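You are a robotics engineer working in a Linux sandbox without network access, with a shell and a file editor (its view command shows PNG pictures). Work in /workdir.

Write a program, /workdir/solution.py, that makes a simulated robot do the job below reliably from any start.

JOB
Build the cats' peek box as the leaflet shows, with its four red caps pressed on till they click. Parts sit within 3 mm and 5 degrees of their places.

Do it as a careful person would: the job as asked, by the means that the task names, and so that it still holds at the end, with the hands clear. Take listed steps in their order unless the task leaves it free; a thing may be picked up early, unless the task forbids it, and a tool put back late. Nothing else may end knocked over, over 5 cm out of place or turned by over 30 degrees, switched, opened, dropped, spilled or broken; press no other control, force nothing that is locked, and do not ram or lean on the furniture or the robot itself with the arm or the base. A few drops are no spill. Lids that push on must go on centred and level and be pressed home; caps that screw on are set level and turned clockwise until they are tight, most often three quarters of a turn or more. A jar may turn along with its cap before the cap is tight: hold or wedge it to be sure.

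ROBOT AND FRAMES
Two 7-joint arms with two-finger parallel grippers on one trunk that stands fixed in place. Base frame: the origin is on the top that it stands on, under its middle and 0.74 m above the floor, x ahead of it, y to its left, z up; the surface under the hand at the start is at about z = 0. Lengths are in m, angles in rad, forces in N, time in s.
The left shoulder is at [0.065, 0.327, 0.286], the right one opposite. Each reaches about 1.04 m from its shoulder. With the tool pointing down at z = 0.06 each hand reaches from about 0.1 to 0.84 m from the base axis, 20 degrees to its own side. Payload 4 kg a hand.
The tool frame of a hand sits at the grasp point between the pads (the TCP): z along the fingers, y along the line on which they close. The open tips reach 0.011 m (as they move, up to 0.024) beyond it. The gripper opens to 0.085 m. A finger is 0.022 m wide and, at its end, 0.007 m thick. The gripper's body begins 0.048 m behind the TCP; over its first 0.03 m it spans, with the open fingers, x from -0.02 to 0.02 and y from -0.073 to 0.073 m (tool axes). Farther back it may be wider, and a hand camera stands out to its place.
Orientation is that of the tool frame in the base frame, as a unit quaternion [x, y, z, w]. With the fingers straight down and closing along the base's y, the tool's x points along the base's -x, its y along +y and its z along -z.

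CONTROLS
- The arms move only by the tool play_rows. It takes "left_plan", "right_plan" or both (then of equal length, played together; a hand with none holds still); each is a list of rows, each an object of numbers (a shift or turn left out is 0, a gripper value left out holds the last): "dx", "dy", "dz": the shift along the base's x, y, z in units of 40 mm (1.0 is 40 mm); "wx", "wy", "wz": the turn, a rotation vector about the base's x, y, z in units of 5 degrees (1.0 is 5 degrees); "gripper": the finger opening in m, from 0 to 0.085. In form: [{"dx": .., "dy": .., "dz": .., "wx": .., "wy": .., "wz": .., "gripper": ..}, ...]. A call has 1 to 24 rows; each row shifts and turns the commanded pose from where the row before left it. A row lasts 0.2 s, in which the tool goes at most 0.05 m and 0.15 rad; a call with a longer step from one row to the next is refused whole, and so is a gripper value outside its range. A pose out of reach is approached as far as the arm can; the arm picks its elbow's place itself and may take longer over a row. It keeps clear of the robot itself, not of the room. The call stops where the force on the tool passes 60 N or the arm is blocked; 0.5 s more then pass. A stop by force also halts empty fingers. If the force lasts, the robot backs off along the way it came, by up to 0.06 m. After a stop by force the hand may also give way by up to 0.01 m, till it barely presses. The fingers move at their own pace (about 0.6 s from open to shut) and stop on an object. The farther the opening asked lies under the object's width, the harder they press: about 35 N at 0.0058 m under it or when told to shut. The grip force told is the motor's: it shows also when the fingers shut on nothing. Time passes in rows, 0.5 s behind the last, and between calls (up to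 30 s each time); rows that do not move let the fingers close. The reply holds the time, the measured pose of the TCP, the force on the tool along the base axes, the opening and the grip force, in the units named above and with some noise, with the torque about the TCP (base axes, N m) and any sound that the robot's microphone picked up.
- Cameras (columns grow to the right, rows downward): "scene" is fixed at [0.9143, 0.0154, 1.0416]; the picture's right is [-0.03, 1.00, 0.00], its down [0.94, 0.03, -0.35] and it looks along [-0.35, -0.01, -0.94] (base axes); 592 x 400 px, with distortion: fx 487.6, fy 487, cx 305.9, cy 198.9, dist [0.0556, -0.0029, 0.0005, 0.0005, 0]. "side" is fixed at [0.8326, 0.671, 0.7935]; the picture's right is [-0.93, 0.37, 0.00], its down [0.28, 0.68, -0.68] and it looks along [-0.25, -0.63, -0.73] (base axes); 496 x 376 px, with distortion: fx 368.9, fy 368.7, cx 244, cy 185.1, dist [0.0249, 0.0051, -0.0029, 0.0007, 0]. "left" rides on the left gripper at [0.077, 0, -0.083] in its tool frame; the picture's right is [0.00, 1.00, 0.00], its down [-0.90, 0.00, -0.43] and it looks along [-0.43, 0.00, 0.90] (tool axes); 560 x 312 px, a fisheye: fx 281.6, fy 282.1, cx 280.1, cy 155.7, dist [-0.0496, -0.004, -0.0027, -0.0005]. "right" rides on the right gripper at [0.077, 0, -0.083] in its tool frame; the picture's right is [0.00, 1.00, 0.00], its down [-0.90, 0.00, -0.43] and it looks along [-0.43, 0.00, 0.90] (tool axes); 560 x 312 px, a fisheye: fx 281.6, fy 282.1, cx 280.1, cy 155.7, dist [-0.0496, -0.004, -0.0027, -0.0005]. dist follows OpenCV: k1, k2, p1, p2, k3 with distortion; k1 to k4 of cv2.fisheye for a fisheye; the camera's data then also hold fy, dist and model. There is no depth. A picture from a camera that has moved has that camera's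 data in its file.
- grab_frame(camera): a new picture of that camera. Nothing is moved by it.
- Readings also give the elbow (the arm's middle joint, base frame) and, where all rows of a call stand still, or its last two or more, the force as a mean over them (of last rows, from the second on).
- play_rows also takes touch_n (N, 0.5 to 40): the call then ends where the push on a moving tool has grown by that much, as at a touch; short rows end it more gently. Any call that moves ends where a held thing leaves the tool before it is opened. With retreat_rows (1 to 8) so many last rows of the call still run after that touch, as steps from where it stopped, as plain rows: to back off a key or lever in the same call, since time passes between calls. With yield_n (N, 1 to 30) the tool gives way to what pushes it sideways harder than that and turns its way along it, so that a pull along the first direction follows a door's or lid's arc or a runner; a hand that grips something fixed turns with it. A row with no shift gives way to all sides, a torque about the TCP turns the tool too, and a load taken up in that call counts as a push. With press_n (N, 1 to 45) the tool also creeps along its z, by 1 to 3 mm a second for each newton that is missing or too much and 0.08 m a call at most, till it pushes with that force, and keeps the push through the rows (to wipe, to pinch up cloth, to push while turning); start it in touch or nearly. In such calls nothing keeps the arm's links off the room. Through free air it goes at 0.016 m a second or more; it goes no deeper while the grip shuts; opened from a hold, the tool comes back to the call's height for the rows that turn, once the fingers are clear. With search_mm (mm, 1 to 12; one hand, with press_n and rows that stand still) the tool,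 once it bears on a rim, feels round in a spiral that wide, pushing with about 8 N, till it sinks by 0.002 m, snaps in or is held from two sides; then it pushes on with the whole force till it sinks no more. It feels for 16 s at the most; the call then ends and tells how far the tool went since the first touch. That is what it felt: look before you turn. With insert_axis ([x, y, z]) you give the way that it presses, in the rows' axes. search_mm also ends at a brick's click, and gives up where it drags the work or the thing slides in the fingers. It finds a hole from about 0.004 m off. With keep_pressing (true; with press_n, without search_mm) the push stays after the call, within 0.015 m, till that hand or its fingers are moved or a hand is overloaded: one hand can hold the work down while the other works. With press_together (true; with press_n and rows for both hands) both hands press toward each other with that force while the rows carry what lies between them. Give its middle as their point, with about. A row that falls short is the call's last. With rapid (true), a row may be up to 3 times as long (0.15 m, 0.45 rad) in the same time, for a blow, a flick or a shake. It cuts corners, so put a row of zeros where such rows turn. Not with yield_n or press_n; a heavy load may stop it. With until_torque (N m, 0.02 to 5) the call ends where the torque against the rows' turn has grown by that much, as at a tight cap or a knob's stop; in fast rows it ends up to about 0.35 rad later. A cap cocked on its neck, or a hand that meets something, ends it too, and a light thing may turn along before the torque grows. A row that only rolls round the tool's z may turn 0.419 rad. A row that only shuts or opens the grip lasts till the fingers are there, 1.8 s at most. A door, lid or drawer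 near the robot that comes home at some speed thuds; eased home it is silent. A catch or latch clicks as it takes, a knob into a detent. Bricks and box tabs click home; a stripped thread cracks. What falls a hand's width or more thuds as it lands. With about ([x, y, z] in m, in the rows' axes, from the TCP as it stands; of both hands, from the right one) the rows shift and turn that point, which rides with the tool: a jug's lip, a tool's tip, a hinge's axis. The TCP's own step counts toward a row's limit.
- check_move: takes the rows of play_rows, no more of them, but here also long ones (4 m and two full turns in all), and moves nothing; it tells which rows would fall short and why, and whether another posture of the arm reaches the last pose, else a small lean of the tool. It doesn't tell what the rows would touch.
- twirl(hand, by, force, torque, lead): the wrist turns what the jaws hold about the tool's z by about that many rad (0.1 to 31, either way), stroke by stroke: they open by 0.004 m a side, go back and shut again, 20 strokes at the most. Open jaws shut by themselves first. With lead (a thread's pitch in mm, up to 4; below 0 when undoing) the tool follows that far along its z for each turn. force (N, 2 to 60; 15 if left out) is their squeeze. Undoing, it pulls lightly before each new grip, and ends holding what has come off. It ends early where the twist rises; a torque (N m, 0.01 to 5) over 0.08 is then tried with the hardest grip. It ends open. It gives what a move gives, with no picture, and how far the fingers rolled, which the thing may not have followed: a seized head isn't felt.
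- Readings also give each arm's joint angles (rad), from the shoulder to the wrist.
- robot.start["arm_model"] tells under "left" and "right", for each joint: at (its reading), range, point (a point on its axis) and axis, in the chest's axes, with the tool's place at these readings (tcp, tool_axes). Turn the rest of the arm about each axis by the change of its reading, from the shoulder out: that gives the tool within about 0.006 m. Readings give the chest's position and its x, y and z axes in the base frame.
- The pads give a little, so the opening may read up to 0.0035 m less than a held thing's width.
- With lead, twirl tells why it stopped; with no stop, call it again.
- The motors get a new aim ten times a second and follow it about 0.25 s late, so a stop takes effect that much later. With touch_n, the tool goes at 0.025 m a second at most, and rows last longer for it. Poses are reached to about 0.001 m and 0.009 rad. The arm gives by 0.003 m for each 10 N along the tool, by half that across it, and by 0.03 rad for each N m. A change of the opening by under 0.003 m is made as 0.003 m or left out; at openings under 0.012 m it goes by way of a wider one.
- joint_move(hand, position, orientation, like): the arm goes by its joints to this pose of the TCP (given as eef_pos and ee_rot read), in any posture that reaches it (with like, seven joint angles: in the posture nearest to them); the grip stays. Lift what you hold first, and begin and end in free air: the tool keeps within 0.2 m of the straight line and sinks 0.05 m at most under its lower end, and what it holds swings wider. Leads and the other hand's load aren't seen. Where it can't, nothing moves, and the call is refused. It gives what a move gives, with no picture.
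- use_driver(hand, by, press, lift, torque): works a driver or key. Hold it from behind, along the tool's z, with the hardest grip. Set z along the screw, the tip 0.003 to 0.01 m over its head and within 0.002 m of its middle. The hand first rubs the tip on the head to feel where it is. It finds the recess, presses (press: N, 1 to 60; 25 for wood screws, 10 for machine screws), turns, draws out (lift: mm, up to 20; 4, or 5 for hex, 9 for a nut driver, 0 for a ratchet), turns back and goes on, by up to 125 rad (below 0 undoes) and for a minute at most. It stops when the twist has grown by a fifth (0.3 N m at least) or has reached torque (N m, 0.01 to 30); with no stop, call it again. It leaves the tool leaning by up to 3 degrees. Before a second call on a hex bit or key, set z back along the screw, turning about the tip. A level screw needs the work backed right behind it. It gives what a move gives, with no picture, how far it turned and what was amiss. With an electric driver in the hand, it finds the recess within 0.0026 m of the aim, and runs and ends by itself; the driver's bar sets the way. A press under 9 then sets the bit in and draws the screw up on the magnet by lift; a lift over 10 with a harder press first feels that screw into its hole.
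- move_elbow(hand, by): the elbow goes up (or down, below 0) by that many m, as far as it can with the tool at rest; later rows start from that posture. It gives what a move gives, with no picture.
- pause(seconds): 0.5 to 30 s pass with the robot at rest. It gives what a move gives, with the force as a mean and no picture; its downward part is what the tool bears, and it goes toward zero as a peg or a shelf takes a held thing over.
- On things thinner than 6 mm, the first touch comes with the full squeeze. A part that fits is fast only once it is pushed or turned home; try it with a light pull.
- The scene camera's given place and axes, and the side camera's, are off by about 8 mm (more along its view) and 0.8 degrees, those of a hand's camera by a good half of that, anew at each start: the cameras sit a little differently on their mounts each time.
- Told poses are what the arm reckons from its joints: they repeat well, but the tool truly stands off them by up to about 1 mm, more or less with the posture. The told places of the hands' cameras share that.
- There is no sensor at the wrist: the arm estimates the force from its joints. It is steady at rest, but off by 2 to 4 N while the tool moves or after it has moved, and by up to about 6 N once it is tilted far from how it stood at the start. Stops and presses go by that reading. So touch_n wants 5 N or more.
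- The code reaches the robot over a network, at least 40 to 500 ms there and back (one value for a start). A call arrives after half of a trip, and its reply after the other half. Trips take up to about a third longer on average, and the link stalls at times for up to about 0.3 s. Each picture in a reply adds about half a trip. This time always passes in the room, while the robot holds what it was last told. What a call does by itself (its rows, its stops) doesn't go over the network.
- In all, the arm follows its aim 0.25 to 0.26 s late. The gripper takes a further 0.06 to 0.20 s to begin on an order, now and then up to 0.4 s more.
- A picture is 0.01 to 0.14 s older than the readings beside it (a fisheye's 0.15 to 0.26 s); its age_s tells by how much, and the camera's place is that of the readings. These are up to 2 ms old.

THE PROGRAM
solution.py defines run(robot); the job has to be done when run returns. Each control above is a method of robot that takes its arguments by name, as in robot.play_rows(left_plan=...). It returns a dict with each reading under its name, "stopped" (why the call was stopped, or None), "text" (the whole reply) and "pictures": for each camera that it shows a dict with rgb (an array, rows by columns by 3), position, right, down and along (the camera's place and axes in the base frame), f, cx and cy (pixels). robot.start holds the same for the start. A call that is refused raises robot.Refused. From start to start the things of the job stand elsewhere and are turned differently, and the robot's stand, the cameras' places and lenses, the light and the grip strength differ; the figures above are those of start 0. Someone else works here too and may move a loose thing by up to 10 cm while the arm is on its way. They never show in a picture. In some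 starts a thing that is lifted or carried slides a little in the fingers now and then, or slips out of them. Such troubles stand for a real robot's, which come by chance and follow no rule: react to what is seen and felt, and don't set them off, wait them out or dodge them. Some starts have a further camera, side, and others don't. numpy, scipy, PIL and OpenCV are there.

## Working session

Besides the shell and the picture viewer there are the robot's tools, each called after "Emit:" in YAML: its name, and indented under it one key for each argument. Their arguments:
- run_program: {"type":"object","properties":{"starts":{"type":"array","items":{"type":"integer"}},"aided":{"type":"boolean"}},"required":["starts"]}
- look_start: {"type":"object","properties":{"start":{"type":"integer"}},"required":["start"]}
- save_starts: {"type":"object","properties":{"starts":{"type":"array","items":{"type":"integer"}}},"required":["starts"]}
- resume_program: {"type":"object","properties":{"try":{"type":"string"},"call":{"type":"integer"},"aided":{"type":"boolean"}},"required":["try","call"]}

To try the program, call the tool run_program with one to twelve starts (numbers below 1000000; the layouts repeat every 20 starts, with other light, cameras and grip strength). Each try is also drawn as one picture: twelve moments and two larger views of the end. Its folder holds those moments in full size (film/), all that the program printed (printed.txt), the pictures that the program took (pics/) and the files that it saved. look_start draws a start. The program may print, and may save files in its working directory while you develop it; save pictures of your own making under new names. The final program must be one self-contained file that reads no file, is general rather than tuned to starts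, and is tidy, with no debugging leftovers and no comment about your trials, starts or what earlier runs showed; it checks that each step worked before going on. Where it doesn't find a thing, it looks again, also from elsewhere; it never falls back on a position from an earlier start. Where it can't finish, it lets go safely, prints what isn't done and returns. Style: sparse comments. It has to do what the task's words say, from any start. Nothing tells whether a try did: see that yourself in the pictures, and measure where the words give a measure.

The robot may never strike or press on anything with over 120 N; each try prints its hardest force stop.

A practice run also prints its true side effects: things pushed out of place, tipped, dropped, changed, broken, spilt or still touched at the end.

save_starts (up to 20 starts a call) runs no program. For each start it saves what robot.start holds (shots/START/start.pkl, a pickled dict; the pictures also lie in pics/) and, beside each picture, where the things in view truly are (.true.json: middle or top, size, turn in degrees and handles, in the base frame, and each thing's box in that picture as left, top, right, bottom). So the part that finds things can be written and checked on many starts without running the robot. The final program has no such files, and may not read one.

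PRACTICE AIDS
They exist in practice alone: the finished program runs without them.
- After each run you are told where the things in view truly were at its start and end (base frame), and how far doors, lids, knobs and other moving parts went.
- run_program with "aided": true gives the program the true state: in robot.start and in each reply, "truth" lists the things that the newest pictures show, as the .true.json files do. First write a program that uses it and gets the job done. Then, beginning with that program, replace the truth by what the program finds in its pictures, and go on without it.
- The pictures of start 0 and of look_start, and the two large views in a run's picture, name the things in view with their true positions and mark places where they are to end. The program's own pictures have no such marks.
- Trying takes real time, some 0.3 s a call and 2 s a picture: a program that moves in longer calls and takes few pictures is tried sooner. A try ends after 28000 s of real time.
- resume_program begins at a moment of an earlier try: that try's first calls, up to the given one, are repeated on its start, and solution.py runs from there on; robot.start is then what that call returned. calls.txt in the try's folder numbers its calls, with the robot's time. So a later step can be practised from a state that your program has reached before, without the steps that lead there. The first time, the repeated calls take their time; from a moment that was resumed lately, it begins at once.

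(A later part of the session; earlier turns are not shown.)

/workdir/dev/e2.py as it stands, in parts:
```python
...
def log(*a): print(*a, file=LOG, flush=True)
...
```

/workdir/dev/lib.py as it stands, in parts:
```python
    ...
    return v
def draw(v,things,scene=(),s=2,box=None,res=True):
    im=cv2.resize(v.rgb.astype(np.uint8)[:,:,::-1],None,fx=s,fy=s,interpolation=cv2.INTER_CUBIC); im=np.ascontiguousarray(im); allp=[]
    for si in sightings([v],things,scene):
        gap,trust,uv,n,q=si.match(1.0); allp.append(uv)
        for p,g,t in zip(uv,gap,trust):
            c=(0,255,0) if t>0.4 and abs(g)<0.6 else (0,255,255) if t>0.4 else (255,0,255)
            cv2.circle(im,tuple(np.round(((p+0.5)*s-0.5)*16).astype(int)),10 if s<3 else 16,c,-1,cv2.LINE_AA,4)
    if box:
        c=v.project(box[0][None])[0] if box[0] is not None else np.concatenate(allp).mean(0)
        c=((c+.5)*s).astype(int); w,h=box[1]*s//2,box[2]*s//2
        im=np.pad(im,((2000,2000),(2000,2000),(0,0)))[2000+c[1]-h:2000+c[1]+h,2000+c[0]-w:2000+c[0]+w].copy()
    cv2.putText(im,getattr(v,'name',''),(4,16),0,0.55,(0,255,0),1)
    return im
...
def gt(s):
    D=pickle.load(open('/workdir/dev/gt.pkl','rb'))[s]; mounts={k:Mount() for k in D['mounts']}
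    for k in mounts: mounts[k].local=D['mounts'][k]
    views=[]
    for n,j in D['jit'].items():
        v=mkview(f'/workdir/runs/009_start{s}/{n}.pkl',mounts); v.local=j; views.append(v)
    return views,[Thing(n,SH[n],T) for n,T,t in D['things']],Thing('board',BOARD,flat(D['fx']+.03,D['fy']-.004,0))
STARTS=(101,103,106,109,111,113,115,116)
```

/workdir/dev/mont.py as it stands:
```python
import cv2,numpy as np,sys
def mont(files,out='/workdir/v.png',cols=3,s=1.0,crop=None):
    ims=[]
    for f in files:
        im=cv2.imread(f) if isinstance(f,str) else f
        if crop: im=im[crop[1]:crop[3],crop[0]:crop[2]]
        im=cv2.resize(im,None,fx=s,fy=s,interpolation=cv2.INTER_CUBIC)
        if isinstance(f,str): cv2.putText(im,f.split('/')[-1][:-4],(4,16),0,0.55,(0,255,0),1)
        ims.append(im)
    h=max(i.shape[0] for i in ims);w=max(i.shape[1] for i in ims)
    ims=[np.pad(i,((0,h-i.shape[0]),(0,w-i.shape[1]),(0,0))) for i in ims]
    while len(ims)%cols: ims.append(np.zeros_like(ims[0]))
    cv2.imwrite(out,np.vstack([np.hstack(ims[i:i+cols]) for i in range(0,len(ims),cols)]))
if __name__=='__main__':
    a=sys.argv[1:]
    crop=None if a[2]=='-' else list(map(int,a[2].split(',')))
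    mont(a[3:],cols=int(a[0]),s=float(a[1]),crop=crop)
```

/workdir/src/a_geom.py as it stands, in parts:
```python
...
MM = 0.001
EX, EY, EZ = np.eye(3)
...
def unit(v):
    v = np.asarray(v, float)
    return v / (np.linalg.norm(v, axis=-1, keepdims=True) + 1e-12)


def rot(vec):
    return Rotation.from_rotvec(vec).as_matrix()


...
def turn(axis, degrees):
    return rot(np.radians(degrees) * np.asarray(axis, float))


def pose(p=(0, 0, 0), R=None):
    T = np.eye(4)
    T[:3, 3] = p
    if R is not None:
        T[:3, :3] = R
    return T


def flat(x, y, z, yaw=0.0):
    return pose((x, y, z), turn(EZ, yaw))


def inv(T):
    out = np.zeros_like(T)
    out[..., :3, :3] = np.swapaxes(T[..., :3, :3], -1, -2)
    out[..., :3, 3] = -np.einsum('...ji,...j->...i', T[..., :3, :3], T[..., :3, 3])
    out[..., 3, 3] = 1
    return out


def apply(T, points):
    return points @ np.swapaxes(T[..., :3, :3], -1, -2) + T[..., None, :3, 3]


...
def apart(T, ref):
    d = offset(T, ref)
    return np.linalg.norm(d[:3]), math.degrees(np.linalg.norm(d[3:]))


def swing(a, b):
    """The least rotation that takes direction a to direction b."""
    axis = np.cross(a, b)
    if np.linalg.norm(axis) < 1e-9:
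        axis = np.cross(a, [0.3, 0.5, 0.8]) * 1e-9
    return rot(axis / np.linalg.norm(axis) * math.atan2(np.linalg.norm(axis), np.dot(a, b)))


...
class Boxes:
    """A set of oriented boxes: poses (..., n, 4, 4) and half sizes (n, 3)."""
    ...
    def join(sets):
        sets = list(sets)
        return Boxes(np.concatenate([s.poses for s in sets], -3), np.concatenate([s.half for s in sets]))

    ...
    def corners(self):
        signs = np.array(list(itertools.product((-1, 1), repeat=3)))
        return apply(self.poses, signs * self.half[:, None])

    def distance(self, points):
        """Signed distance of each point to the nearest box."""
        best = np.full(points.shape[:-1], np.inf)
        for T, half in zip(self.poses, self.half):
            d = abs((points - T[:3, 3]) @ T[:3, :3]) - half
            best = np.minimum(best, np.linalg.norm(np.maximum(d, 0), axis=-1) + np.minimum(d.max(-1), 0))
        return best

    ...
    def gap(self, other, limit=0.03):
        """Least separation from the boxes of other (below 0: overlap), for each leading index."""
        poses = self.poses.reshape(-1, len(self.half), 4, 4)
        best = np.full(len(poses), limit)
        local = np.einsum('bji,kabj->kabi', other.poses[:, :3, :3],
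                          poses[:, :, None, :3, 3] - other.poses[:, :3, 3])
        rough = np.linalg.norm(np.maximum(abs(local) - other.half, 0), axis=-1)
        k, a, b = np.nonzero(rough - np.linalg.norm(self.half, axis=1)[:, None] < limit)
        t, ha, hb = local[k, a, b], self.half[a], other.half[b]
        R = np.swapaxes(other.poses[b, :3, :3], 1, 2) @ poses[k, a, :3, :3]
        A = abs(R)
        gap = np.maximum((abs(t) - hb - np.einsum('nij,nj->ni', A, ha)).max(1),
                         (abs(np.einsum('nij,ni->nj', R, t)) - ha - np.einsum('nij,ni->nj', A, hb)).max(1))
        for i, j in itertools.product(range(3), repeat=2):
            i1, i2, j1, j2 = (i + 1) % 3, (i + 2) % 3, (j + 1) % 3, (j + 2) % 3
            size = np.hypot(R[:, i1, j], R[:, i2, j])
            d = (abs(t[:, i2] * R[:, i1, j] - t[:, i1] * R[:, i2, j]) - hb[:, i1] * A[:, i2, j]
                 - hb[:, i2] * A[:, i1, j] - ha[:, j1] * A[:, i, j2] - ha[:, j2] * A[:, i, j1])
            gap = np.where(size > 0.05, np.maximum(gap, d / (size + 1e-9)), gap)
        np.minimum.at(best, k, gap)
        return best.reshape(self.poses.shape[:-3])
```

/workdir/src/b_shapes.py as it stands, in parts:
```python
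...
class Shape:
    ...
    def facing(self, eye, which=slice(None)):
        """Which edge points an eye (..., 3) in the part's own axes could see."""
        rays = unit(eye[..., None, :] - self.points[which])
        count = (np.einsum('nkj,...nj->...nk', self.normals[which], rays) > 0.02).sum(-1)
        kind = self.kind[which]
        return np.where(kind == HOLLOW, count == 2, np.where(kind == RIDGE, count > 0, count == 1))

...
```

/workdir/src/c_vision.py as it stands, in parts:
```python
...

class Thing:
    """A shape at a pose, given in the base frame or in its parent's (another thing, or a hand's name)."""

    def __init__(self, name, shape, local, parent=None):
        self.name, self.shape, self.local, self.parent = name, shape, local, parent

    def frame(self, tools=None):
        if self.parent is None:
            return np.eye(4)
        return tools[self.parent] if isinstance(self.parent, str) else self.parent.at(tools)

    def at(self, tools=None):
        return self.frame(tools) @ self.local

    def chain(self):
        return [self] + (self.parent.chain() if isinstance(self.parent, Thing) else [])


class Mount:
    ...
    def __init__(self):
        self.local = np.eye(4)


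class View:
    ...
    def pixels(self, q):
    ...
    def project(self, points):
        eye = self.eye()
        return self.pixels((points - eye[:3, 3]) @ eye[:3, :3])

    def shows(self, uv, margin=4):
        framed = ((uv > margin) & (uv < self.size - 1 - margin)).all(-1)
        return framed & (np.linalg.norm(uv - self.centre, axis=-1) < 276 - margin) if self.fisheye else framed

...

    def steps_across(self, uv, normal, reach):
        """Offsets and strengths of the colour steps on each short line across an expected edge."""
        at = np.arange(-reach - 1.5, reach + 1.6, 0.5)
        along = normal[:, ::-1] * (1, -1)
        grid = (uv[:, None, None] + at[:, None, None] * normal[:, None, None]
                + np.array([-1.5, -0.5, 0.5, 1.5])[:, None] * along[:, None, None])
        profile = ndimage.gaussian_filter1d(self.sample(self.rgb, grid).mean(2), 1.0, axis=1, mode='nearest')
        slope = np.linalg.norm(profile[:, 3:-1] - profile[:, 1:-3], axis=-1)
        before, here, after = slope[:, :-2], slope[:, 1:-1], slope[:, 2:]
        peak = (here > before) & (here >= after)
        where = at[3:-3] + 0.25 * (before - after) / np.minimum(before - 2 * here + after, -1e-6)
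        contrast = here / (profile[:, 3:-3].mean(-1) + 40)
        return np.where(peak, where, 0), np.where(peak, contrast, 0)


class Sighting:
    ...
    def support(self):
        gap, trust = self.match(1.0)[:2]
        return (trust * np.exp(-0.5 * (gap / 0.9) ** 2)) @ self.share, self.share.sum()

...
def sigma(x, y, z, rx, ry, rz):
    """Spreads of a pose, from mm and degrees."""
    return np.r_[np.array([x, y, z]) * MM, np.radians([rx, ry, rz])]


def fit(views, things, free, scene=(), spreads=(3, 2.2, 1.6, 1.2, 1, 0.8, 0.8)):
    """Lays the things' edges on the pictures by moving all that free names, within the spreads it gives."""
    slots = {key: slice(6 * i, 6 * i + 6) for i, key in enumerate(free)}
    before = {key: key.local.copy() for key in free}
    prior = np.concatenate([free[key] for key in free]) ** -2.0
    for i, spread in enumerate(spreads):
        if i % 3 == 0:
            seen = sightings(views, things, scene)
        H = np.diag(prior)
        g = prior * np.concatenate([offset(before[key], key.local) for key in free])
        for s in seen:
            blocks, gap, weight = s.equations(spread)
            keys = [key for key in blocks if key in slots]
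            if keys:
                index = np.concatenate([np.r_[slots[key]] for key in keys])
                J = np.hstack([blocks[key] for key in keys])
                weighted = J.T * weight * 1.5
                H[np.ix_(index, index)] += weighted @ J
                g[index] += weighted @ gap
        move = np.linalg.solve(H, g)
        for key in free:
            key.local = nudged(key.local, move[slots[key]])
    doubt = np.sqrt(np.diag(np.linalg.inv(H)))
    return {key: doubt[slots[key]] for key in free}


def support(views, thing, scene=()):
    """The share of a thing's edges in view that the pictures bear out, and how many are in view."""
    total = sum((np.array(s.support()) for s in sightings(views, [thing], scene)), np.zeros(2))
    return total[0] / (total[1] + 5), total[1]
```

```bash
cd /workdir && python3 - <<'E'
s=open('src/c_vision.py').read()
s=s.replace("""        self.local = np.eye(4)

    def eye(""","""        self.local, self.maps = np.eye(4), {}

    def eye(""")
s=s.replace("""    def steps_across(""","""    def tint(self, colour):
        \"\"\"How well each pixel's hue and saturation suit a colour.\"\"\"
        logs = np.log(cv2.GaussianBlur(self.rgb, (0, 0), 0.8) + 12)
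        a0, b0, a1, b1, width = COLOURS[colour]
        a, b = logs[..., 0] - logs[..., 1] - a0, logs[..., 1] - logs[..., 2] - b0
        t = np.clip((a * (a1 - a0) + b * (b1 - b0)) / ((a1 - a0) ** 2 + (b1 - b0) ** 2), 0, 1)
        return 1 / (1 + (((a - t * (a1 - a0)) ** 2 + (b - t * (b1 - b0)) ** 2) / width ** 2) ** 2)

    def open_sight(self):
        \"\"\"The pixels that the robot's own hands do not cover.\"\"\"
        if 'open' not in self.maps:
            mask = self.shows(np.dstack(np.meshgrid(*map(np.arange, self.size))), 2).astype(np.uint8)
            for points in apply(self.robot_boxes.poses, LATTICE * self.robot_boxes.half[:, None]):
                points = points[(points - self.told[:3, 3]) @ self.told[:3, 2] > 0.01]
                if len(points) > 3:
                    cv2.fillConvexPoly(mask, cv2.convexHull(self.project(points).astype(np.int32)), 0)
            self.maps['open'] = mask > 0
        return self.maps['open']

    def cells(self, uv):
        u, v = (np.clip(uv[..., i] + 0.5, 0, self.size[i] - 1).astype(np.intp) for i in (0, 1))
        return v, u

    def edge_map(self, blur):
        \"\"\"For eight directions, how much more edge runs that way at a pixel than around it.\"\"\"
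        if blur not in self.maps:
            smooth = cv2.GaussianBlur(self.rgb, (0, 0), 0.7)
            gx, gy = (cv2.Scharr(smooth, -1, *d) / (16 * (smooth.mean(2, keepdims=True) + 40))
                      for d in ((1, 0), (0, 1)))
            c, s = (cv2.GaussianBlur(t.sum(2), (0, 0), 0.7) for t in (gy * gy - gx * gx, -2 * gx * gy))
            power = np.hypot(c, s) + 1e-9
            layers = []
            for angle in np.arange(8) * math.pi / 4:
                edge = power / (power + 0.02) * np.maximum((c * math.cos(angle) + s * math.sin(angle)) / power, 0) ** 2
                layers.append(cv2.GaussianBlur(edge, (0, 0), blur) - cv2.blur(edge, (int(8 * blur) + 7,) * 2))
            self.maps[blur] = (np.dstack(layers) * 120).astype(np.int8)
        return self.maps[blur]

    def steps_across(""")
s=s.replace("""class Thing:""","""# Each colour is a line and a width in the plane of log(red / green) and log(green / blue).
COLOURS = {'blue': (-0.16, -0.17, -0.03, -0.01, 0.07), 'green': (-0.8, 0.1, -0.25, 0.14, 0.16),
           'red': (0.62, 0.08, 1.15, 0.2, 0.17), 'orange': (0.53, 0.38, 0.76, 1.1, 0.1),
           'yellow': (0.08, 0.62, 0.27, 1.5, 0.12), 'brown': (0.29, 0.38, 0.47, 0.7, 0.1),
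           'pale': (0.05, 0.25, 0.24, 0.48, 0.09), 'white': (0.04, 0.05, 0.19, 0.26, 0.08)}
LATTICE = np.array(list(itertools.product((-1, 0, 1), repeat=3)))


class Thing:""")
s=s.replace("before = {key: key.local.copy() for key in free}","before = {key: key.local.copy() if isinstance(key, Thing) else np.eye(4) for key in free}")
open('src/c_vision.py','w').write(s)
E
cat > src/d_search.py <<'E'


# ---------------------------------------------------------------- searching

RESTING = sigma(6, 6, 0.3, 0.2, 0.2, 8)
ANYHOW = sigma(6, 6, 6, 8, 8, 8)
QUARTERS = [R.as_matrix() for R in Rotation.create_group('O')]
RANDOM = np.random.default_rng(1)


class ColourField:
    """How well each spot in a block of space agrees with a colour in all the views that show it."""

    def __init__(self, views, colour, lo, hi, solids, cell=0.006):
        self.lo, self.cell = np.array(lo, float), cell
        axes = [np.arange(a, b, cell, dtype=np.float32) for a, b in zip(lo, hi)]
        self.spots = np.stack(np.meshgrid(*axes, indexing='ij'), -1)
        total, count = np.zeros((2, *self.spots.shape[:-1]), np.float32)
        for view in views:
            at = view.cells(view.project(self.spots))
            total += (view.tint(colour) * view.open_sight())[at]
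            count += view.open_sight()[at]
        self.value = total / (count + 0.4)
        likely = self.value > 0.3
        self.value[likely] *= solids.distance(self.spots[likely]) > 0

    def at(self, points):
        index = np.moveaxis((points - self.lo) / self.cell, -1, 0)
        return ndimage.map_coordinates(self.value, index, order=1, mode='nearest')

    def draw(self, count):
        weight = np.maximum(self.value.ravel().astype(float) - 0.35, 1e-4) ** 2
        spots = self.spots.reshape(-1, 3)[RANDOM.choice(len(weight), count, p=weight / weight.sum())]
        return spots + RANDOM.uniform(-0.5, 0.5, (count, 3)) * self.cell


def edge_scores(views, shape, poses, blur):
    which = np.random.default_rng(0).permutation(np.flatnonzero(shape.kind != HOLLOW))[:90]
    total, count = np.zeros((2, len(poses)))
    back = inv(poses)
    for view in views:
        eye = view.eye()
        near = np.flatnonzero(view.shows(view.project(poses[:, :3, 3] + poses[:, :3, :3] @ shape.middle), -30))
        k, n = np.nonzero(shape.facing(back[near, :3, :3] @ eye[:3, 3] + back[near, :3, 3], which))
        T = (inv(eye) @ poses[near]).astype(np.float32)
        q = apply(T, shape.points[which].astype(np.float32))[k, n]
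        uv = view.pixels(q)
        run = view.pixels(q + (shape.along[which] @ np.swapaxes(T[:, :3, :3], 1, 2))[k, n] * MM) - uv
        at = view.cells(uv)
        heading = np.round(np.arctan2(run[:, 1], run[:, 0]) * 8 / math.pi).astype(int) % 8
        weight = view.open_sight()[at] * np.hypot(run[:, 0], run[:, 1])
        total += np.bincount(near[k], view.edge_map(blur)[(*at, heading)] * weight, len(poses))
        count += np.bincount(near[k], weight, len(poses))
    return total / (count + 20) / 120


def resting_turns(shape):
    """The ways in which a part can stand or lie by itself on a level top."""
    if shape in (FLOOR, LID, BOARD):
        return [np.eye(3)]
    lying = [turn(EX, 90), turn(EX, -90)]
    if shape is POST:
        return [np.eye(3), *lying, turn(EY, 90), turn(EY, -90)]
    return [np.eye(3), turn(EX, 180), *lying]


def lowest(shape, R):
    if shape is CAP:
        r, z = shape.profile.T
        return (R[..., 2, 2, None] * z - np.hypot(R[..., 2, 0], R[..., 2, 1])[..., None] * r).min(-1)
    return (R[..., 2, :] @ shape.hull.corners().reshape(-1, 3).T).min(-1)


def placed(shape, middles, R):
    poses = np.tile(np.eye(4), (len(R), 1, 1))
    poses[:, :3, :3], poses[:, :3, 3] = R, middles - R @ shape.middle
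    return poses


def middle(shape, poses):
    return poses[..., :3, 3] + poses[..., :3, :3] @ shape.middle


def distinct(shape, poses, scores, count, room):
    """The best poses whose extents differ by more than room."""
    order = np.argsort(-scores)
    ends = (poses[:, :3, :3] * (shape.hi - shape.middle))[order]
    spread = np.einsum('nij,nkj->nik', ends, ends).reshape(-1, 9) / shape.radius
    marks, chosen = np.c_[middle(shape, poses)[order], spread * 0.6], []
    left = np.ones(len(order), bool)
    while left.any() and len(chosen) < count:
        chosen.append(left.argmax())
        left &= np.linalg.norm(marks - marks[chosen[-1]], axis=1) > room
    return order[chosen]


def search(views, shape, lo, hi, solids, levels, tumbled=False, count=6):
    """Likely poses of a shape within a block of space: resting on one of the levels or, if tumbled, anyhow."""
    field = ColourField(views, shape.colour, lo, hi, solids)

    def tint(poses):
        return field.at(apply(poses, shape.filling)).mean(-1)

    def score(poses, blur):
        return edge_scores(views, shape, poses, blur) * (1 + blur) + 0.7 * np.minimum(tint(poses), 0.8)

    draws = 60000
    if tumbled:
        R = Rotation.random(draws, RANDOM).as_matrix()
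    else:
        rests = np.array(resting_turns(shape))
        R = rot(RANDOM.uniform(0, 2 * math.pi, (draws, 1)) * EZ) @ rests[RANDOM.integers(len(rests), size=draws)]
    held_by = shape.filling[RANDOM.integers(len(shape.filling), size=draws)] - shape.middle
    poses = placed(shape, field.draw(draws) - np.einsum('nij,nj->ni', R, held_by), R)
    if not tumbled:
        poses[:, 2, 3] = RANDOM.choice(levels, draws) - lowest(shape, R)
    poses = poses[poses[:, 2, 3] + lowest(shape, R) > -0.004]
    poses = poses[np.argsort(-np.minimum(tint(poses), 0.8) - RANDOM.uniform(0, 0.12, len(poses)))[:4000]]
    scores = np.concatenate([score(part, 2.2) for part in np.array_split(poses, 4)])
    freedom = np.ones(6) if tumbled else np.array([1, 1, 0, 0, 0, 1])
    for kept, size, blur in ((50, 5, 2.2), (40, 4, 2.2), (30, 3, 2.2), (20, 2.2, 1.0), (14, 1.5, 1.0), (10, 1, 1.0)):
        poses = np.repeat(poses[distinct(shape, poses, scores, kept, 0.008)], 24, 0)
        jolt = RANDOM.normal(size=(len(poses), 6)) * freedom * size * MM * RANDOM.uniform(0.3, 1.3, (len(poses), 1))
        jolt[::24] = 0
        poses = placed(shape, middle(shape, poses) + jolt[:, :3],
                       rot(jolt[:, 3:] * 1.5 / shape.radius) @ poses[:, :3, :3])
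        scores = score(poses, blur)
    return list(poses[distinct(shape, poses, scores, count, 0.012)])
E
cat > dev/t6.py <<'E'
exec(open('/workdir/dev/lib.py').read())
for s in STARTS:
    views,things,board=gt(s); views=[v for v in views if v.name[0]=='s']
    b=board.local[:3,3]
    for sh,nm in ((FLOOR,'floor'),(LID,'lid'),(POST,'post'),(CAP,'cap'),(LONG_DIVIDER,'ld'),(LONG_WALL,'lw'),(SHORT_WALL,'sw'),(SHORT_DIVIDER,'sd')):
        if len(sys.argv)>1 and nm not in sys.argv: continue
        t0=time.time(); known=[board]+([t for t in things if t.shape in(FLOOR,LID)] if sh not in (FLOOR,LID) else [])
        solids=Boxes.join(t.shape.core.at(t.at()) for t in known)
        P=search(views,sh,(b[0]-.22,b[1]-.58,0.002),(b[0]+.23,b[1]+.5,0.04 if sh in(FLOOR,LID,CAP) else 0.09),solids,{FLOOR:[.01],LID:[.018]}.get(sh,[0,.01]),count=10)
        out=[]
        for t in things:
            if t.shape is sh:
                d=[np.linalg.norm(middle(sh,p)-middle(sh,t.local))*1000 for p in P]; out.append((int(np.argmin(d)),round(float(min(d)),1)))
        print(s,nm,out,round(time.time()-t0,1),flush=True)
E
python3 dev/t6.py
```

```text
101 floor [(7, 224.1)] 2.4
101 lid [(0, 0.2)] 1.6
101 post [(5, 154.3), (5, 195.2), (5, 261.2), (7, 122.8)] 1.9
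101 cap [(0, 1.6), (0, 121.0), (1, 1.7), (2, 2.3)] 1.3
101 ld [(0, 1.5)] 1.8
101 lw [(1, 0.4), (0, 2.5)] 1.9
101 sw [(0, 0.3), (1, 0.8)] 1.9
101 sd [(0, 0.6)] 1.9
103 floor [(0, 0.3)] 2.4
103 lid [(0, 0.5)] 1.6
103 post [(1, 0.8), (0, 1.2), (3, 69.1), (3, 11.6)] 1.8
103 cap [(2, 2.0), (3, 3.3), (0, 2.0), (1, 2.2)] 1.3
103 ld [(0, 1.8)] 1.9
103 lw [(1, 0.8), (0, 2.8)] 1.8
103 sw [(0, 0.7), (1, 0.8)] 1.7
103 sd [(0, 0.7)] 1.7
106 floor [(4, 263.1)] 2.2
106 lid [(0, 0.5)] 1.7
106 post [(0, 0.4), (7, 10.8), (6, 33.0), (1, 1.6)] 2.0
106 cap [(0, 2.2), (2, 1.8), (1, 1.8), (3, 3.8)] 1.3
106 ld [(2, 1.5)] 1.8
106 lw [(1, 0.2), (0, 0.5)] 1.7
106 sw [(0, 0.5), (1, 0.4)] 1.8
106 sd [(0, 1.5)] 1.8
109 floor [(0, 0.1)] 2.3
109 lid [(0, 0.8)] 1.6
109 post [(1, 65.3), (1, 1.5), (0, 2.3), (1, 259.9)] 1.9
109 cap [(1, 1.7), (0, 1.8), (2, 0.7), (2, 35.3)] 1.2
109 ld [(5, 316.9)] 1.7
109 lw [(1, 1.5), (0, 1.1)] 1.7
109 sw [(0, 0.9), (1, 1.1)] 1.6
109 sd [(0, 1.0)] 1.6
111 floor [(0, 0.1)] 2.2
111 lid [(0, 3.1)] 1.6
111 post [(6, 273.8), (6, 176.1), (6, 117.3), (6, 153.3)] 1.8
111 cap [(3, 1.5), (0, 1.6), (1, 1.7), (2, 1.7)] 1.2
111 ld [(0, 1.2)] 1.7
111 lw [(1, 0.9), (0, 0.3)] 1.7
111 sw [(0, 0.7), (1, 0.6)] 1.6
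111 sd [(0, 0.4)] 1.7
113 floor [(0, 0.1)] 2.4
113 lid [(0, 0.3)] 1.9
113 post [(0, 605.6), (0, 411.0), (0, 346.7), (0, 1.2)] 1.9
113 cap [(0, 2.1), (1, 2.1), (3, 1.7), (2, 2.0)] 1.5
113 ld [(3, 0.8)] 2.0
113 lw [(0, 0.6), (1, 2.8)] 1.4
113 sw [(0, 0.5), (1, 0.8)] 1.5
113 sd [(0, 0.3)] 1.6
115 floor [(0, 0.3)] 2.3
115 lid [(0, 0.7)] 1.7
115 post [(1, 0.8), (0, 1.6), (3, 2.0), (3, 66.7)] 1.9
115 cap [(3, 1.6), (0, 1.9), (1, 1.7), (2, 1.9)] 1.2
115 ld [(0, 0.8)] 1.4
115 lw [(1, 0.3), (0, 0.7)] 1.7
115 sw [(1, 1.7), (0, 0.2)] 1.7
115 sd [(0, 1.5)] 1.7
116 floor [(0, 0.6)] 2.2
116 lid [(0, 0.4)] 1.6
116 post [(5, 9.7), (5, 74.9), (0, 63.0), (0, 0.7)] 1.9
116 cap [(0, 1.9), (2, 1.9), (1, 1.9), (3, 2.1)] 1.4
116 ld [(2, 0.7)] 1.8
116 lw [(1, 0.0), (0, 0.6)] 1.7
116 sw [(0, 1.0), (1, 0.9)] 1.8
116 sd [(0, 0.8)] 1.9
```

```bash
cd /workdir && cat > dev/t7.py <<'E'
exec(open('/workdir/dev/lib.py').read())
ims=[]
def feat(v,mode):
    L=np.log(cv2.GaussianBlur(v.rgb,(0,0),0.8)+12); a=L[...,0]-L[...,1]
    if mode==1: return np.clip((cv2.GaussianBlur(a,(0,0),1.5)-cv2.medianBlur(np.clip(a*200+60,0,255).astype(np.uint8),61)/200+0.3)/0.1,0,1).astype(np.float32)
    if mode==2:
        g=np.hypot(cv2.Scharr(L[...,1],-1,1,0),cv2.Scharr(L[...,1],-1,0,1))/16
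        return np.clip(cv2.GaussianBlur(np.minimum(g,.25),(0,0),3.5)/0.12,0,1)*((a>0.1)*0.8+.2).astype(np.float32)
orig=View.tint
for s in (101,106,111,113,116):
    views,things,board=gt(s); views=[v for v in views if v.name[0]=='s']; b=board.local[:3,3]
    solids=Boxes.join(t.shape.core.at(t.at()) for t in [board]+[t for t in things if t.shape in(FLOOR,LID)])
    for mode in (0,1,2):
        View.tint=orig if mode==0 else lambda v,c: feat(v,mode)
        lo=np.array((b[0]-.22,b[1]-.6,0.012)); f=ColourField(views,'brown',lo,(b[0]+.23,b[1]+.2,0.05),solids,0.004)
        im=cv2.cvtColor(cv2.resize((ndimage.uniform_filter(f.value,3).max(2)*255).astype(np.uint8),None,fx=2.6,fy=2.6),cv2.COLOR_GRAY2BGR)
        for t in things:
            if t.shape is POST: c=(middle(POST,t.local)-lo)/0.004*2.6; cv2.circle(im,(int(c[1]),int(c[0])),14,(0,0,255))
        ims.append(im)
mont(ims,cols=3)
E
python3 dev/t7.py
```

```text
(no output)
```

View /workdir/v.png

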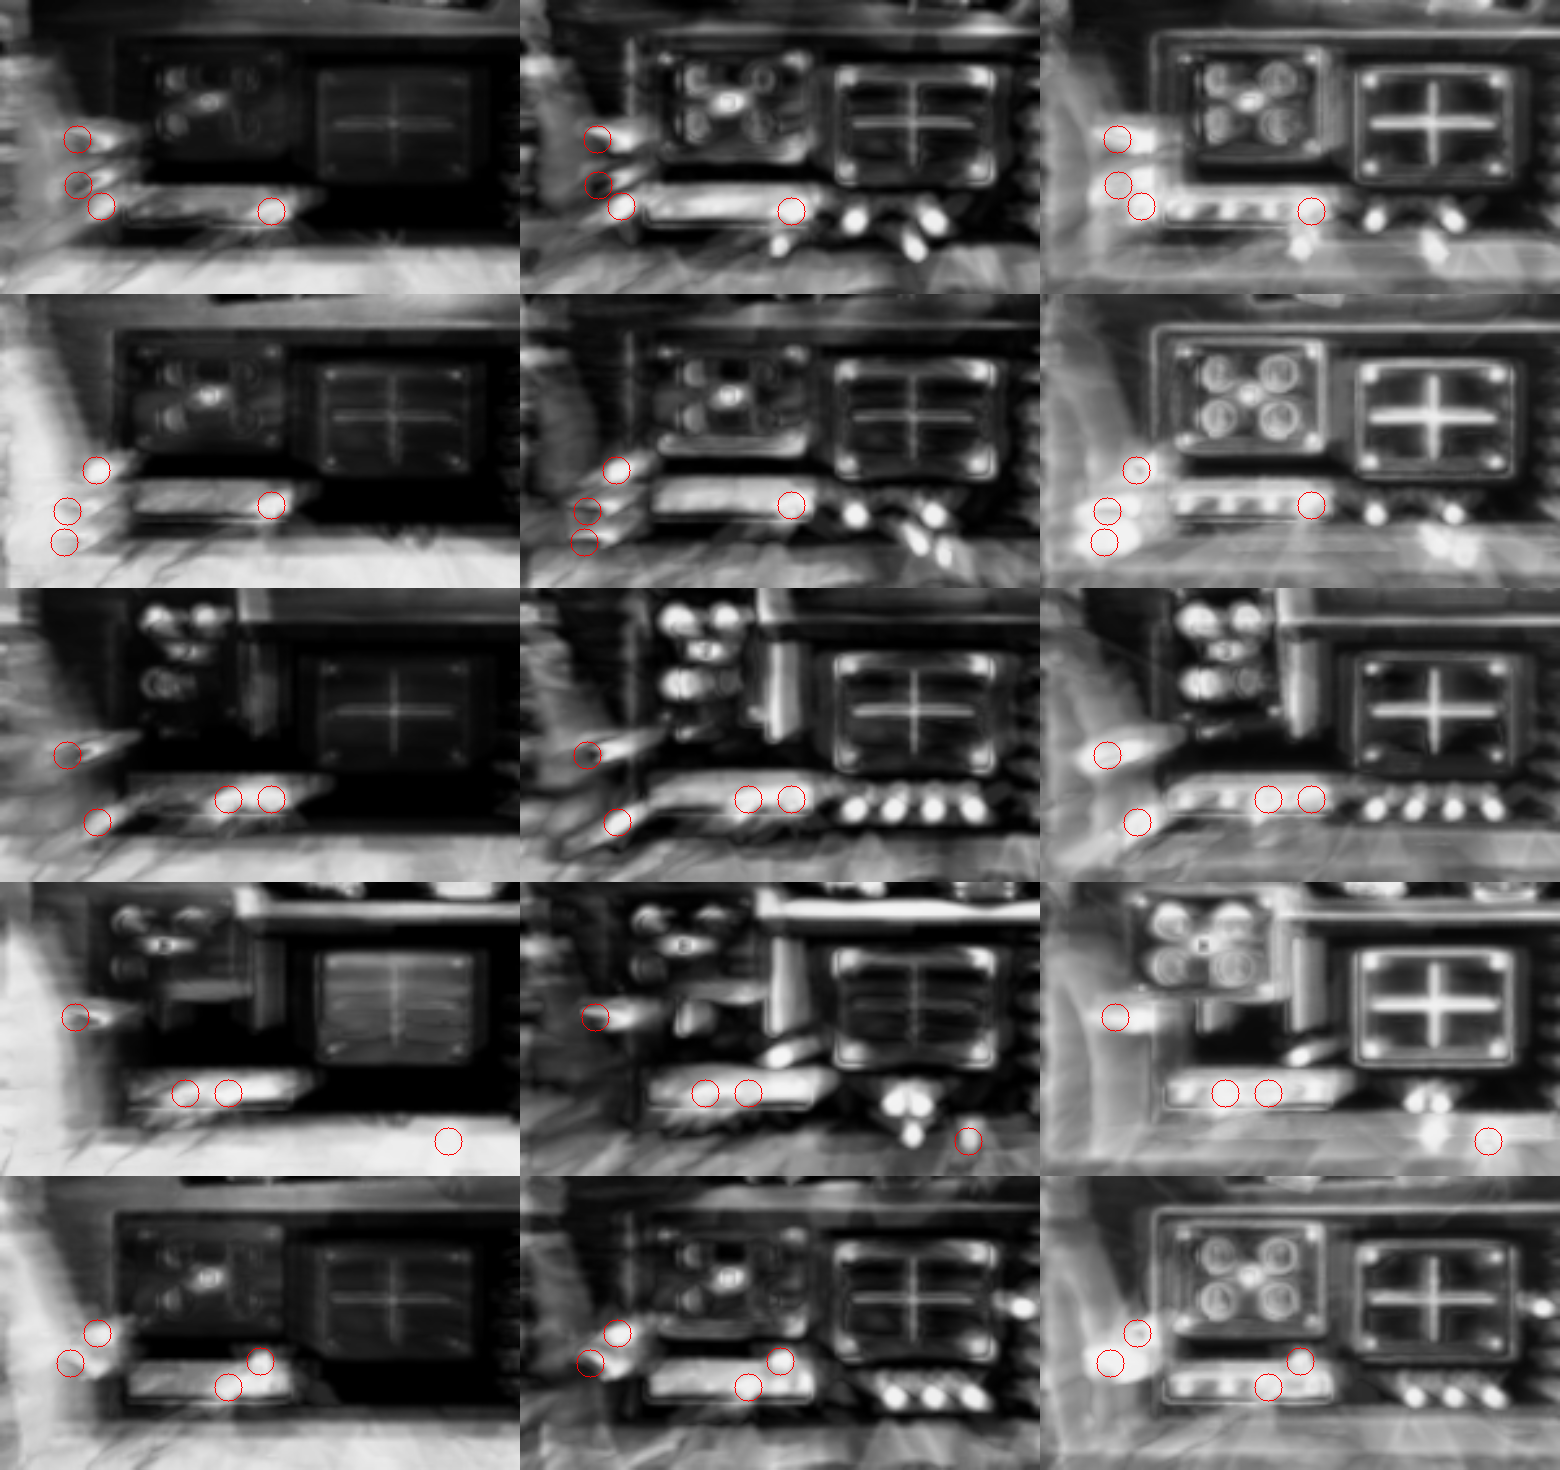

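```bash
cd /workdir && python3 - <<'E'
s=open('src/c_vision.py').read()
s=s.replace("""        return 1 / (1 + (((a - t * (a1 - a0)) ** 2 + (b - t * (b1 - b0)) ** 2) / width ** 2) ** 2)
""","""        suits = 1 / (1 + (((a - t * (a1 - a0)) ** 2 + (b - t * (b1 - b0)) ** 2) / width ** 2) ** 2)
        if colour == 'brown':
            # Posts have much the hue of the table: only their many edges set them apart.
            slope = np.hypot(cv2.Scharr(logs[..., 1], -1, 1, 0), cv2.Scharr(logs[..., 1], -1, 0, 1)) / 16
            suits *= np.minimum(cv2.GaussianBlur(np.minimum(slope, 0.25), (0, 0), 5) / 0.09, 1)
        return suits
""").replace("'brown': (0.29, 0.38, 0.47, 0.7, 0.1)","'brown': (0.14, 0.2, 0.45, 0.7, 0.16)")
open('src/c_vision.py','w').write(s)
s=open('src/a_geom.py').read()
s+='''

class Relief:
    """The height of a set of boxes over the table, spread sideways by a margin."""

    CELL, CORNER, CELLS = 0.003, np.array([-0.2, -1.2]), np.array([450, 800])

    def __init__(self, boxes, margin=0.0):
        self.heights = np.zeros(self.CELLS, np.float32)
        for T, half, corners in zip(boxes.poses, boxes.half + (self.CELL / 4), boxes.corners()):
            (i0, j0), (i1, j1) = self.index(corners.min(0) - self.CELL), self.index(corners.max(0) + self.CELL)
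            grid = np.stack(np.meshgrid(np.arange(i0, i1 + 1), np.arange(j0, j1 + 1), indexing='ij'), -1)
            start = (grid * self.CELL + self.CORNER - T[:2, 3]) @ T[:2, :3]
            a, b = ((side * half - start) / (T[2, :3] + 1e-9) for side in (-1, 1))
            bottom, top = np.minimum(a, b).max(-1), np.maximum(a, b).min(-1)
            patch = self.heights[i0:i1 + 1, j0:j1 + 1]
            np.maximum(patch, np.where(bottom < top, top + T[2, 3] - self.CELL / 4, 0), out=patch)
        size = 2 * round(margin / self.CELL) + 1
        self.heights = cv2.dilate(self.heights, cv2.getStructuringElement(cv2.MORPH_ELLIPSE, (size, size)))

    def index(self, points):
        return np.clip(np.round((points[..., :2] - self.CORNER) / self.CELL).astype(int), 0, self.CELLS - 1)

    def at(self, points):
        index = self.index(points)
        return self.heights[index[..., 0], index[..., 1]]
'''
open('src/a_geom.py','w').write(s)
s=open('src/d_search.py').read()
a=s.index('def search(')
s=s[:a]+'''def search(views, shape, centre, reach, solids, seeds=(), tumbled=False, count=8):
    """Likely poses of a shape whose middle is within reach (x, y) of a centre, resting level unless tumbled."""
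    span = np.r_[np.array(reach) + shape.radius, 0]
    top = 0.125 if tumbled else 0.095
    field = ColourField(views, shape.colour, centre * (1, 1, 0) - span + 0.002 * EZ,
                        centre * (1, 1, 0) + span + top * EZ, solids)

    def tint(poses):
        return np.minimum(field.at(apply(poses, shape.filling)).mean(-1), 0.75)

    def score(poses, blur, points):
        parts = np.array_split(poses, len(poses) // 1500 + 1)
        edges = np.concatenate([edge_scores(views, shape, part, blur, points) for part in parts])
        return edges * (1 + blur) + 0.6 * tint(poses)

    ground, drawn = Relief(solids), []
    for _ in range(8 if tumbled else 4):
        draws = 20000
        if tumbled:
            R = Rotation.random(draws, RANDOM).as_matrix()
        else:
            rests = np.array(resting_turns(shape))
            R = rot(RANDOM.uniform(0, 2 * math.pi, (draws, 1)) * EZ) @ rests[RANDOM.integers(len(rests), size=draws)]
        seen_at = shape.filling[RANDOM.integers(len(shape.filling), size=draws)] - shape.middle
        poses = placed(shape, field.draw(draws) - np.einsum('nij,nj->ni', R, seen_at), R)
        if not tumbled:
            poses[:, 2, 3] = np.quantile(ground.at(apply(poses, shape.filling)), 0.9, axis=1) - lowest(shape, R)
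        poses = poses[(poses[:, 2, 3] + lowest(shape, R) > -0.004)
                      & (abs(middle(shape, poses) - centre)[:, :2] < reach).all(1)]
        liking = tint(poses) + RANDOM.uniform(0, 0.1, len(poses))
        drawn.append(poses[liking > max(np.sort(liking)[-4000:][0], liking.max() - 0.35)])
    poses = np.concatenate(drawn + [np.reshape(seeds, (-1, 4, 4))])
    scores = score(poses, 2.2, 45)
    for kept, size, blur in ((90, 5, 2.2), (60, 4, 2.2), (40, 3, 2.2), (24, 2.2, 1.0), (16, 1.5, 1.0), (12, 1, 1.0)):
        poses = np.repeat(poses[distinct(shape, poses, scores, kept, 0.009)], 24, 0)
        freedom = np.ones(6) if tumbled or size < 3 else np.array([1, 1, 0, 0, 0, 1])
        jolt = RANDOM.normal(size=(len(poses), 6)) * freedom * size * MM * RANDOM.uniform(0.3, 1.3, (len(poses), 1))
        jolt[::24] = 0
        poses = placed(shape, middle(shape, poses) + jolt[:, :3],
                       rot(jolt[:, 3:] * 1.5 / shape.radius) @ poses[:, :3, :3])
        scores = score(poses, blur, 90)
    return list(poses[distinct(shape, poses, scores, count, 0.014)])
'''
s=s.replace("def edge_scores(views, shape, poses, blur):","def edge_scores(views, shape, poses, blur, points):").replace("[:90]","[:points]")
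s=s.replace("        return [np.eye(3), *lying, turn(EY, 90), turn(EY, -90)]","        return [np.eye(3), np.eye(3), *lying, turn(EY, 90), turn(EY, -90)]")
s+='''

def lookalikes(shape, T):
    """The poses in which a part fills the same space but differs in its details."""
    if shape is POST:
        about = np.array([0, 0, 0.0395])
        turns = [turn(EX, flip) @ turn(EZ, 90 * k) for flip in (0, 180) for k in range(4)]
    else:
        about = shape.middle
        turns = [np.eye(3)] + [turn(EX, 180)] * (shape in (CAP, LONG_DIVIDER, SHORT_DIVIDER))
    return [T @ pose(about - R @ about, R) for R in turns]


def merit(views, thing, scene):
    share, seen = support(views, thing, scene)
    return (share - 0.4) * seen


def levelled(shape, T, within):
    """The pose with its slight tilt taken out, if that is under so many degrees."""
    up = max((R[2] for R in resting_turns(shape)), key=lambda up: T[2, :3] @ up)
    if shape is CAP and abs(T[2, 2]) < 0.7:
        up = unit(T[2, :3] * (1, 1, 0))
    if T[2, :3] @ up < math.cos(math.radians(within)):
        return None
    return placed(shape, middle(shape, T), (swing(T[:3, :3] @ up, EZ) @ T[:3, :3])[None])[0]


def refine(views, thing, scene):
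    """Fits a loose thing, in the best of its lookalike poses and level if it is all but so; gives its support."""
    shape = thing.shape
    fit(views, [thing], {thing: ANYHOW}, scene, (2.5, 1.8, 1.3, 1))
    thing.local = max(lookalikes(shape, thing.local), key=lambda T: merit(views, Thing('', shape, T), scene))
    fit(views, [thing], {thing: ANYHOW}, scene, (1.3, 1, 0.8))
    level = levelled(shape, thing.local, max(1.2, 0.12 / shape.radius))
    if level is not None:
        thing.local = level
        fit(views, [thing], {thing: sigma(3, 3, 3, 0.05, 0.05, 4)}, scene, (1.3, 1, 0.8))
    return support(views, thing, scene)[0]
'''
open('src/d_search.py','w').write(s)
E
cat > dev/t6.py <<'E'
exec(open('/workdir/dev/lib.py').read())
for s in STARTS:
    views,things,board=gt(s); views=[v for v in views if v.name[0]=='s']
    b=board.local[:3,3]
    for sh,nm in ((FLOOR,'floor'),(LID,'lid'),(POST,'post'),(CAP,'cap'),(LONG_DIVIDER,'ld'),(LONG_WALL,'lw'),(SHORT_WALL,'sw'),(SHORT_DIVIDER,'sd')):
        if len(sys.argv)>1 and nm not in sys.argv: continue
        t0=time.time(); known=[board]+([t for t in things if t.shape in(FLOOR,LID)] if sh not in (FLOOR,LID) else [])
        solids=Boxes.join(t.shape.core.at(t.at()) for t in known)
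        c,r={FLOOR:((-.03,0),(.13,.13)),LID:((-.065,-.28),(.15,.15)),POST:((0,-.2),(.22,.38)),CAP:((0,0),(.23,.5))}.get(sh,((0,.28),(.22,.15)))
        seeds=[board.local@flat(x*MM,y*MM,.011,k*90) for x,y in RACK for k in range(4)] if sh is POST else [board.local@flat(x*MM,y*MM,.01,90) for x,y in HOLDERS] if sh.hi[1]<.004 else ()
        P=search(views,sh,b+(*c,0),r,solids,seeds,count=10 if sh in(POST,CAP) else 3)
        t1=time.time(); out=[]
        for p in P:
            th=Thing('',sh,p); sc=refine(views,th,known)
            t=min((t for t in things if t.shape is sh),key=lambda t:np.linalg.norm(middle(sh,th.local)-middle(sh,t.local)))
            d=np.linalg.norm(middle(sh,th.local)-middle(sh,t.local))*1000
            a=min(apart(th.local@A,t.local)[1] for A in sh.alike) if sh is not CAP else np.degrees(np.arccos(min(1,th.local[:3,2]@t.local[:3,2])))
            out.append(f'{sc:.2f}:'+(f'{d:.1f}/{a:.0f}' if d<20 else 'x'))
        print(s,nm,*out,round(t1-t0,1),round(time.time()-t1,1),flush=True)
E
python3 dev/t6.py floor lid post cap ld
```

```text
101 floor 0.84:0.1/0 0.50:11.9/0 0.39:x 3.7 1.0
101 lid 0.79:0.1/0 0.32:x 0.32:x 2.9 0.9
101 post 0.65:0.1/0 0.64:0.3/2 0.44:x 0.49:10.4/5 0.35:6.8/175 0.35:x 0.40:x 0.33:x 0.32:x 3.3 2.6
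101 cap 0.82:0.8/0 0.82:0.9/1 0.74:1.9/0 2.1 0.3
101 ld 0.68:0.2/0 0.59:14.4/2 0.38:x 1.9 0.6
103 floor 0.86:0.1/0 0.43:x 0.46:x 3.7 1.1
103 lid 0.88:0.0/0 0.39:x 0.37:x 2.9 0.9
103 post 0.72:0.1/0 0.74:0.1/0 0.74:0.2/1 0.44:x 0.33:x 0.29:x 0.31:x 0.45:12.6/94 0.47:14.2/96 3.3 2.4
103 cap 0.84:0.7/0 0.84:0.2/0 0.83:0.9/0 0.61:1.0/30 2.2 0.4
103 ld 0.76:0.2/0 0.54:x 0.52:x 1.7 0.6
106 floor 0.84:0.1/0 0.40:x 0.41:x 3.5 1.0
106 lid 0.84:0.0/0 0.36:x 0.33:x 3.0 1.0
106 post 0.64:0.2/90 0.47:11.8/86 0.71:0.2/1 0.44:17.6/5 0.68:0.6/0 0.38:x 0.49:4.3/9 0.37:x 3.3 2.3
106 cap 0.82:0.7/0 0.82:1.0/0 0.76:1.6/0 0.54:1.1/43 2.1 0.4
106 ld 0.71:0.1/0 0.53:x 0.45:x 2.1 0.6
109 floor 0.85:0.1/0 0.46:x 0.39:x 3.5 1.0
109 lid 0.85:0.0/0 0.41:x 0.35:x 3.0 1.0
109 post 0.64:0.2/4 0.65:0.3/0 0.69:0.2/0 0.45:x 0.69:0.6/0 0.33:x 0.42:x 0.41:14.9/44 0.41:x 3.3 2.6
109 cap 0.83:0.7/0 0.82:0.6/0 0.69:0.2/0 2.2 0.3
109 ld 0.76:0.1/0 0.37:x 0.37:x 1.6 0.5
111 floor 0.85:0.1/0 0.44:x 0.36:x 3.6 1.0
111 lid 0.77:0.0/0 0.40:x 0.31:x 3.0 0.6
111 post 0.67:0.3/1 0.68:0.3/0 0.68:0.2/0 0.37:x 0.35:x 0.40:x 0.36:x 0.37:x 3.3 2.1
111 cap 0.82:1.0/0 0.82:0.8/0 0.82:0.7/0 0.82:1.2/0 2.2 0.4
111 ld 0.77:0.0/0 0.61:13.6/2 0.46:x 1.7 0.7
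113 floor 0.86:0.0/0 0.44:x 0.51:12.0/0 4.0 1.2
113 lid 0.77:0.1/0 0.38:x 0.23:19.1/5 3.2 1.0
113 post 0.70:0.2/1 0.36:x 0.36:x 0.37:x 0.42:x 0.31:x 0.38:x 0.42:x 0.36:x 3.5 2.6
113 cap 0.84:0.6/1 0.84:0.8/0 0.81:0.9/0 0.79:2.0/6 2.5 0.4
113 ld 0.76:x 0.68:x 0.68:x 1.5 0.3
115 floor 0.90:0.0/0 0.47:x 0.49:15.9/0 3.3 0.9
115 lid 0.84:0.0/0 0.39:x 0.42:x 2.7 0.9
115 post 0.68:0.4/90 0.44:7.5/178 0.50:9.7/91 0.71:0.0/0 0.68:0.3/1 0.48:11.2/23 0.31:x 0.35:x 0.39:x 3.1 2.2
115 cap 0.81:0.8/0 0.83:0.8/0 0.84:0.4/0 0.84:0.8/0 2.0 0.4
115 ld 0.72:0.0/0 0.54:13.3/2 0.49:x 1.4 0.7
116 floor 0.85:0.1/0 0.48:11.9/0 0.41:x 3.3 0.9
116 lid 0.88:0.1/0 0.37:x 0.38:16.0/0 2.7 1.0
116 post 0.72:0.5/0 0.67:0.3/0 0.64:0.2/89 0.69:0.1/0 0.36:x 0.36:x 0.43:x 0.33:x 0.39:x 0.28:x 3.0 2.6
116 cap 0.83:0.1/0 0.83:0.8/0 0.81:0.6/0 0.83:0.9/0 2.0 0.3
116 ld 0.80:0.4/0 0.42:17.5/4 0.49:15.5/7 1.6 0.6
```

```bash
cd /workdir && cat > dev/t7.py <<'E'
exec(open('/workdir/dev/lib.py').read())
ims=[]
for s in (101,113,115):
    views,things,board=gt(s); views=[v for v in views if v.name[0]=='s']; b=board.local[:3,3]; sh=POST
    known=[board]+[t for t in things if t.shape in(FLOOR,LID)]
    solids=Boxes.join(t.shape.core.at(t.at()) for t in known)
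    seeds=[board.local@flat(x*MM,y*MM,.011,k*90) for x,y in RACK for k in range(4)]
    P=search(views,sh,b+(0,-.2,0),(.22,.38),solids,seeds,count=10)
    TP=np.array([t.local for t in things if t.shape is sh])
    f=ColourField(views,'brown',b+(-.27,-.63,.002),b+(.27,.25,.095),solids)
    for Q in (np.array(P),TP):
        print(s,edge_scores(views,sh,Q,2.2,45)*3.2,edge_scores(views,sh,Q,1.0,90)*2,f.at(apply(Q,sh.filling)).mean(-1))
    ims+=[draw(v,[Thing('',sh,p) for p in P],s=1.6) for v in views if v.name in('sR1','sR4')]
mont(ims,cols=2)
E
sed -i 's/def draw(v,things,scene=(),s=2,box=None,res=True):/def draw(v,things,scene=(),s=2,box=None):/' dev/lib.py; python3 dev/t7.py
```

```text
101 [0.26 0.4  0.36 0.31 0.29 0.31 0.26 0.4  0.36] [0.22 0.22 0.21 0.2  0.2  0.2  0.19 0.19 0.18] [0.9  0.78 0.78 0.91 0.81 0.85 0.84 0.82 0.76]
101 [0.27 0.28 0.17 0.25] [0.24 0.27 0.2  0.18] [0.91 0.89 0.87 0.84]
113 [0.37 0.46 0.48 0.46 0.47 0.45 0.49 0.42 0.44 0.47] [0.29 0.28 0.28 0.28 0.27 0.27 0.27 0.27 0.27 0.26] [0.92 0.78 0.78 0.82 0.81 0.82 0.81 0.81 0.82 0.79]
113 [0.24 0.21 0.28 0.31] [0.25 0.18 0.26 0.29] [0.92 0.85 0.86 0.93]
115 [0.47 0.34 0.24 0.28 0.3  0.34 0.34 0.26 0.31 0.2 ] [0.31 0.22 0.22 0.2  0.2  0.2  0.21 0.18 0.18 0.17] [0.9  0.89 0.84 0.85 0.74 0.88 0.71 0.76 0.75 0.83]
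115 [0.3  0.47 0.25 0.24] [0.27 0.32 0.22 0.22] [0.89 0.9  0.86 0.85]
```

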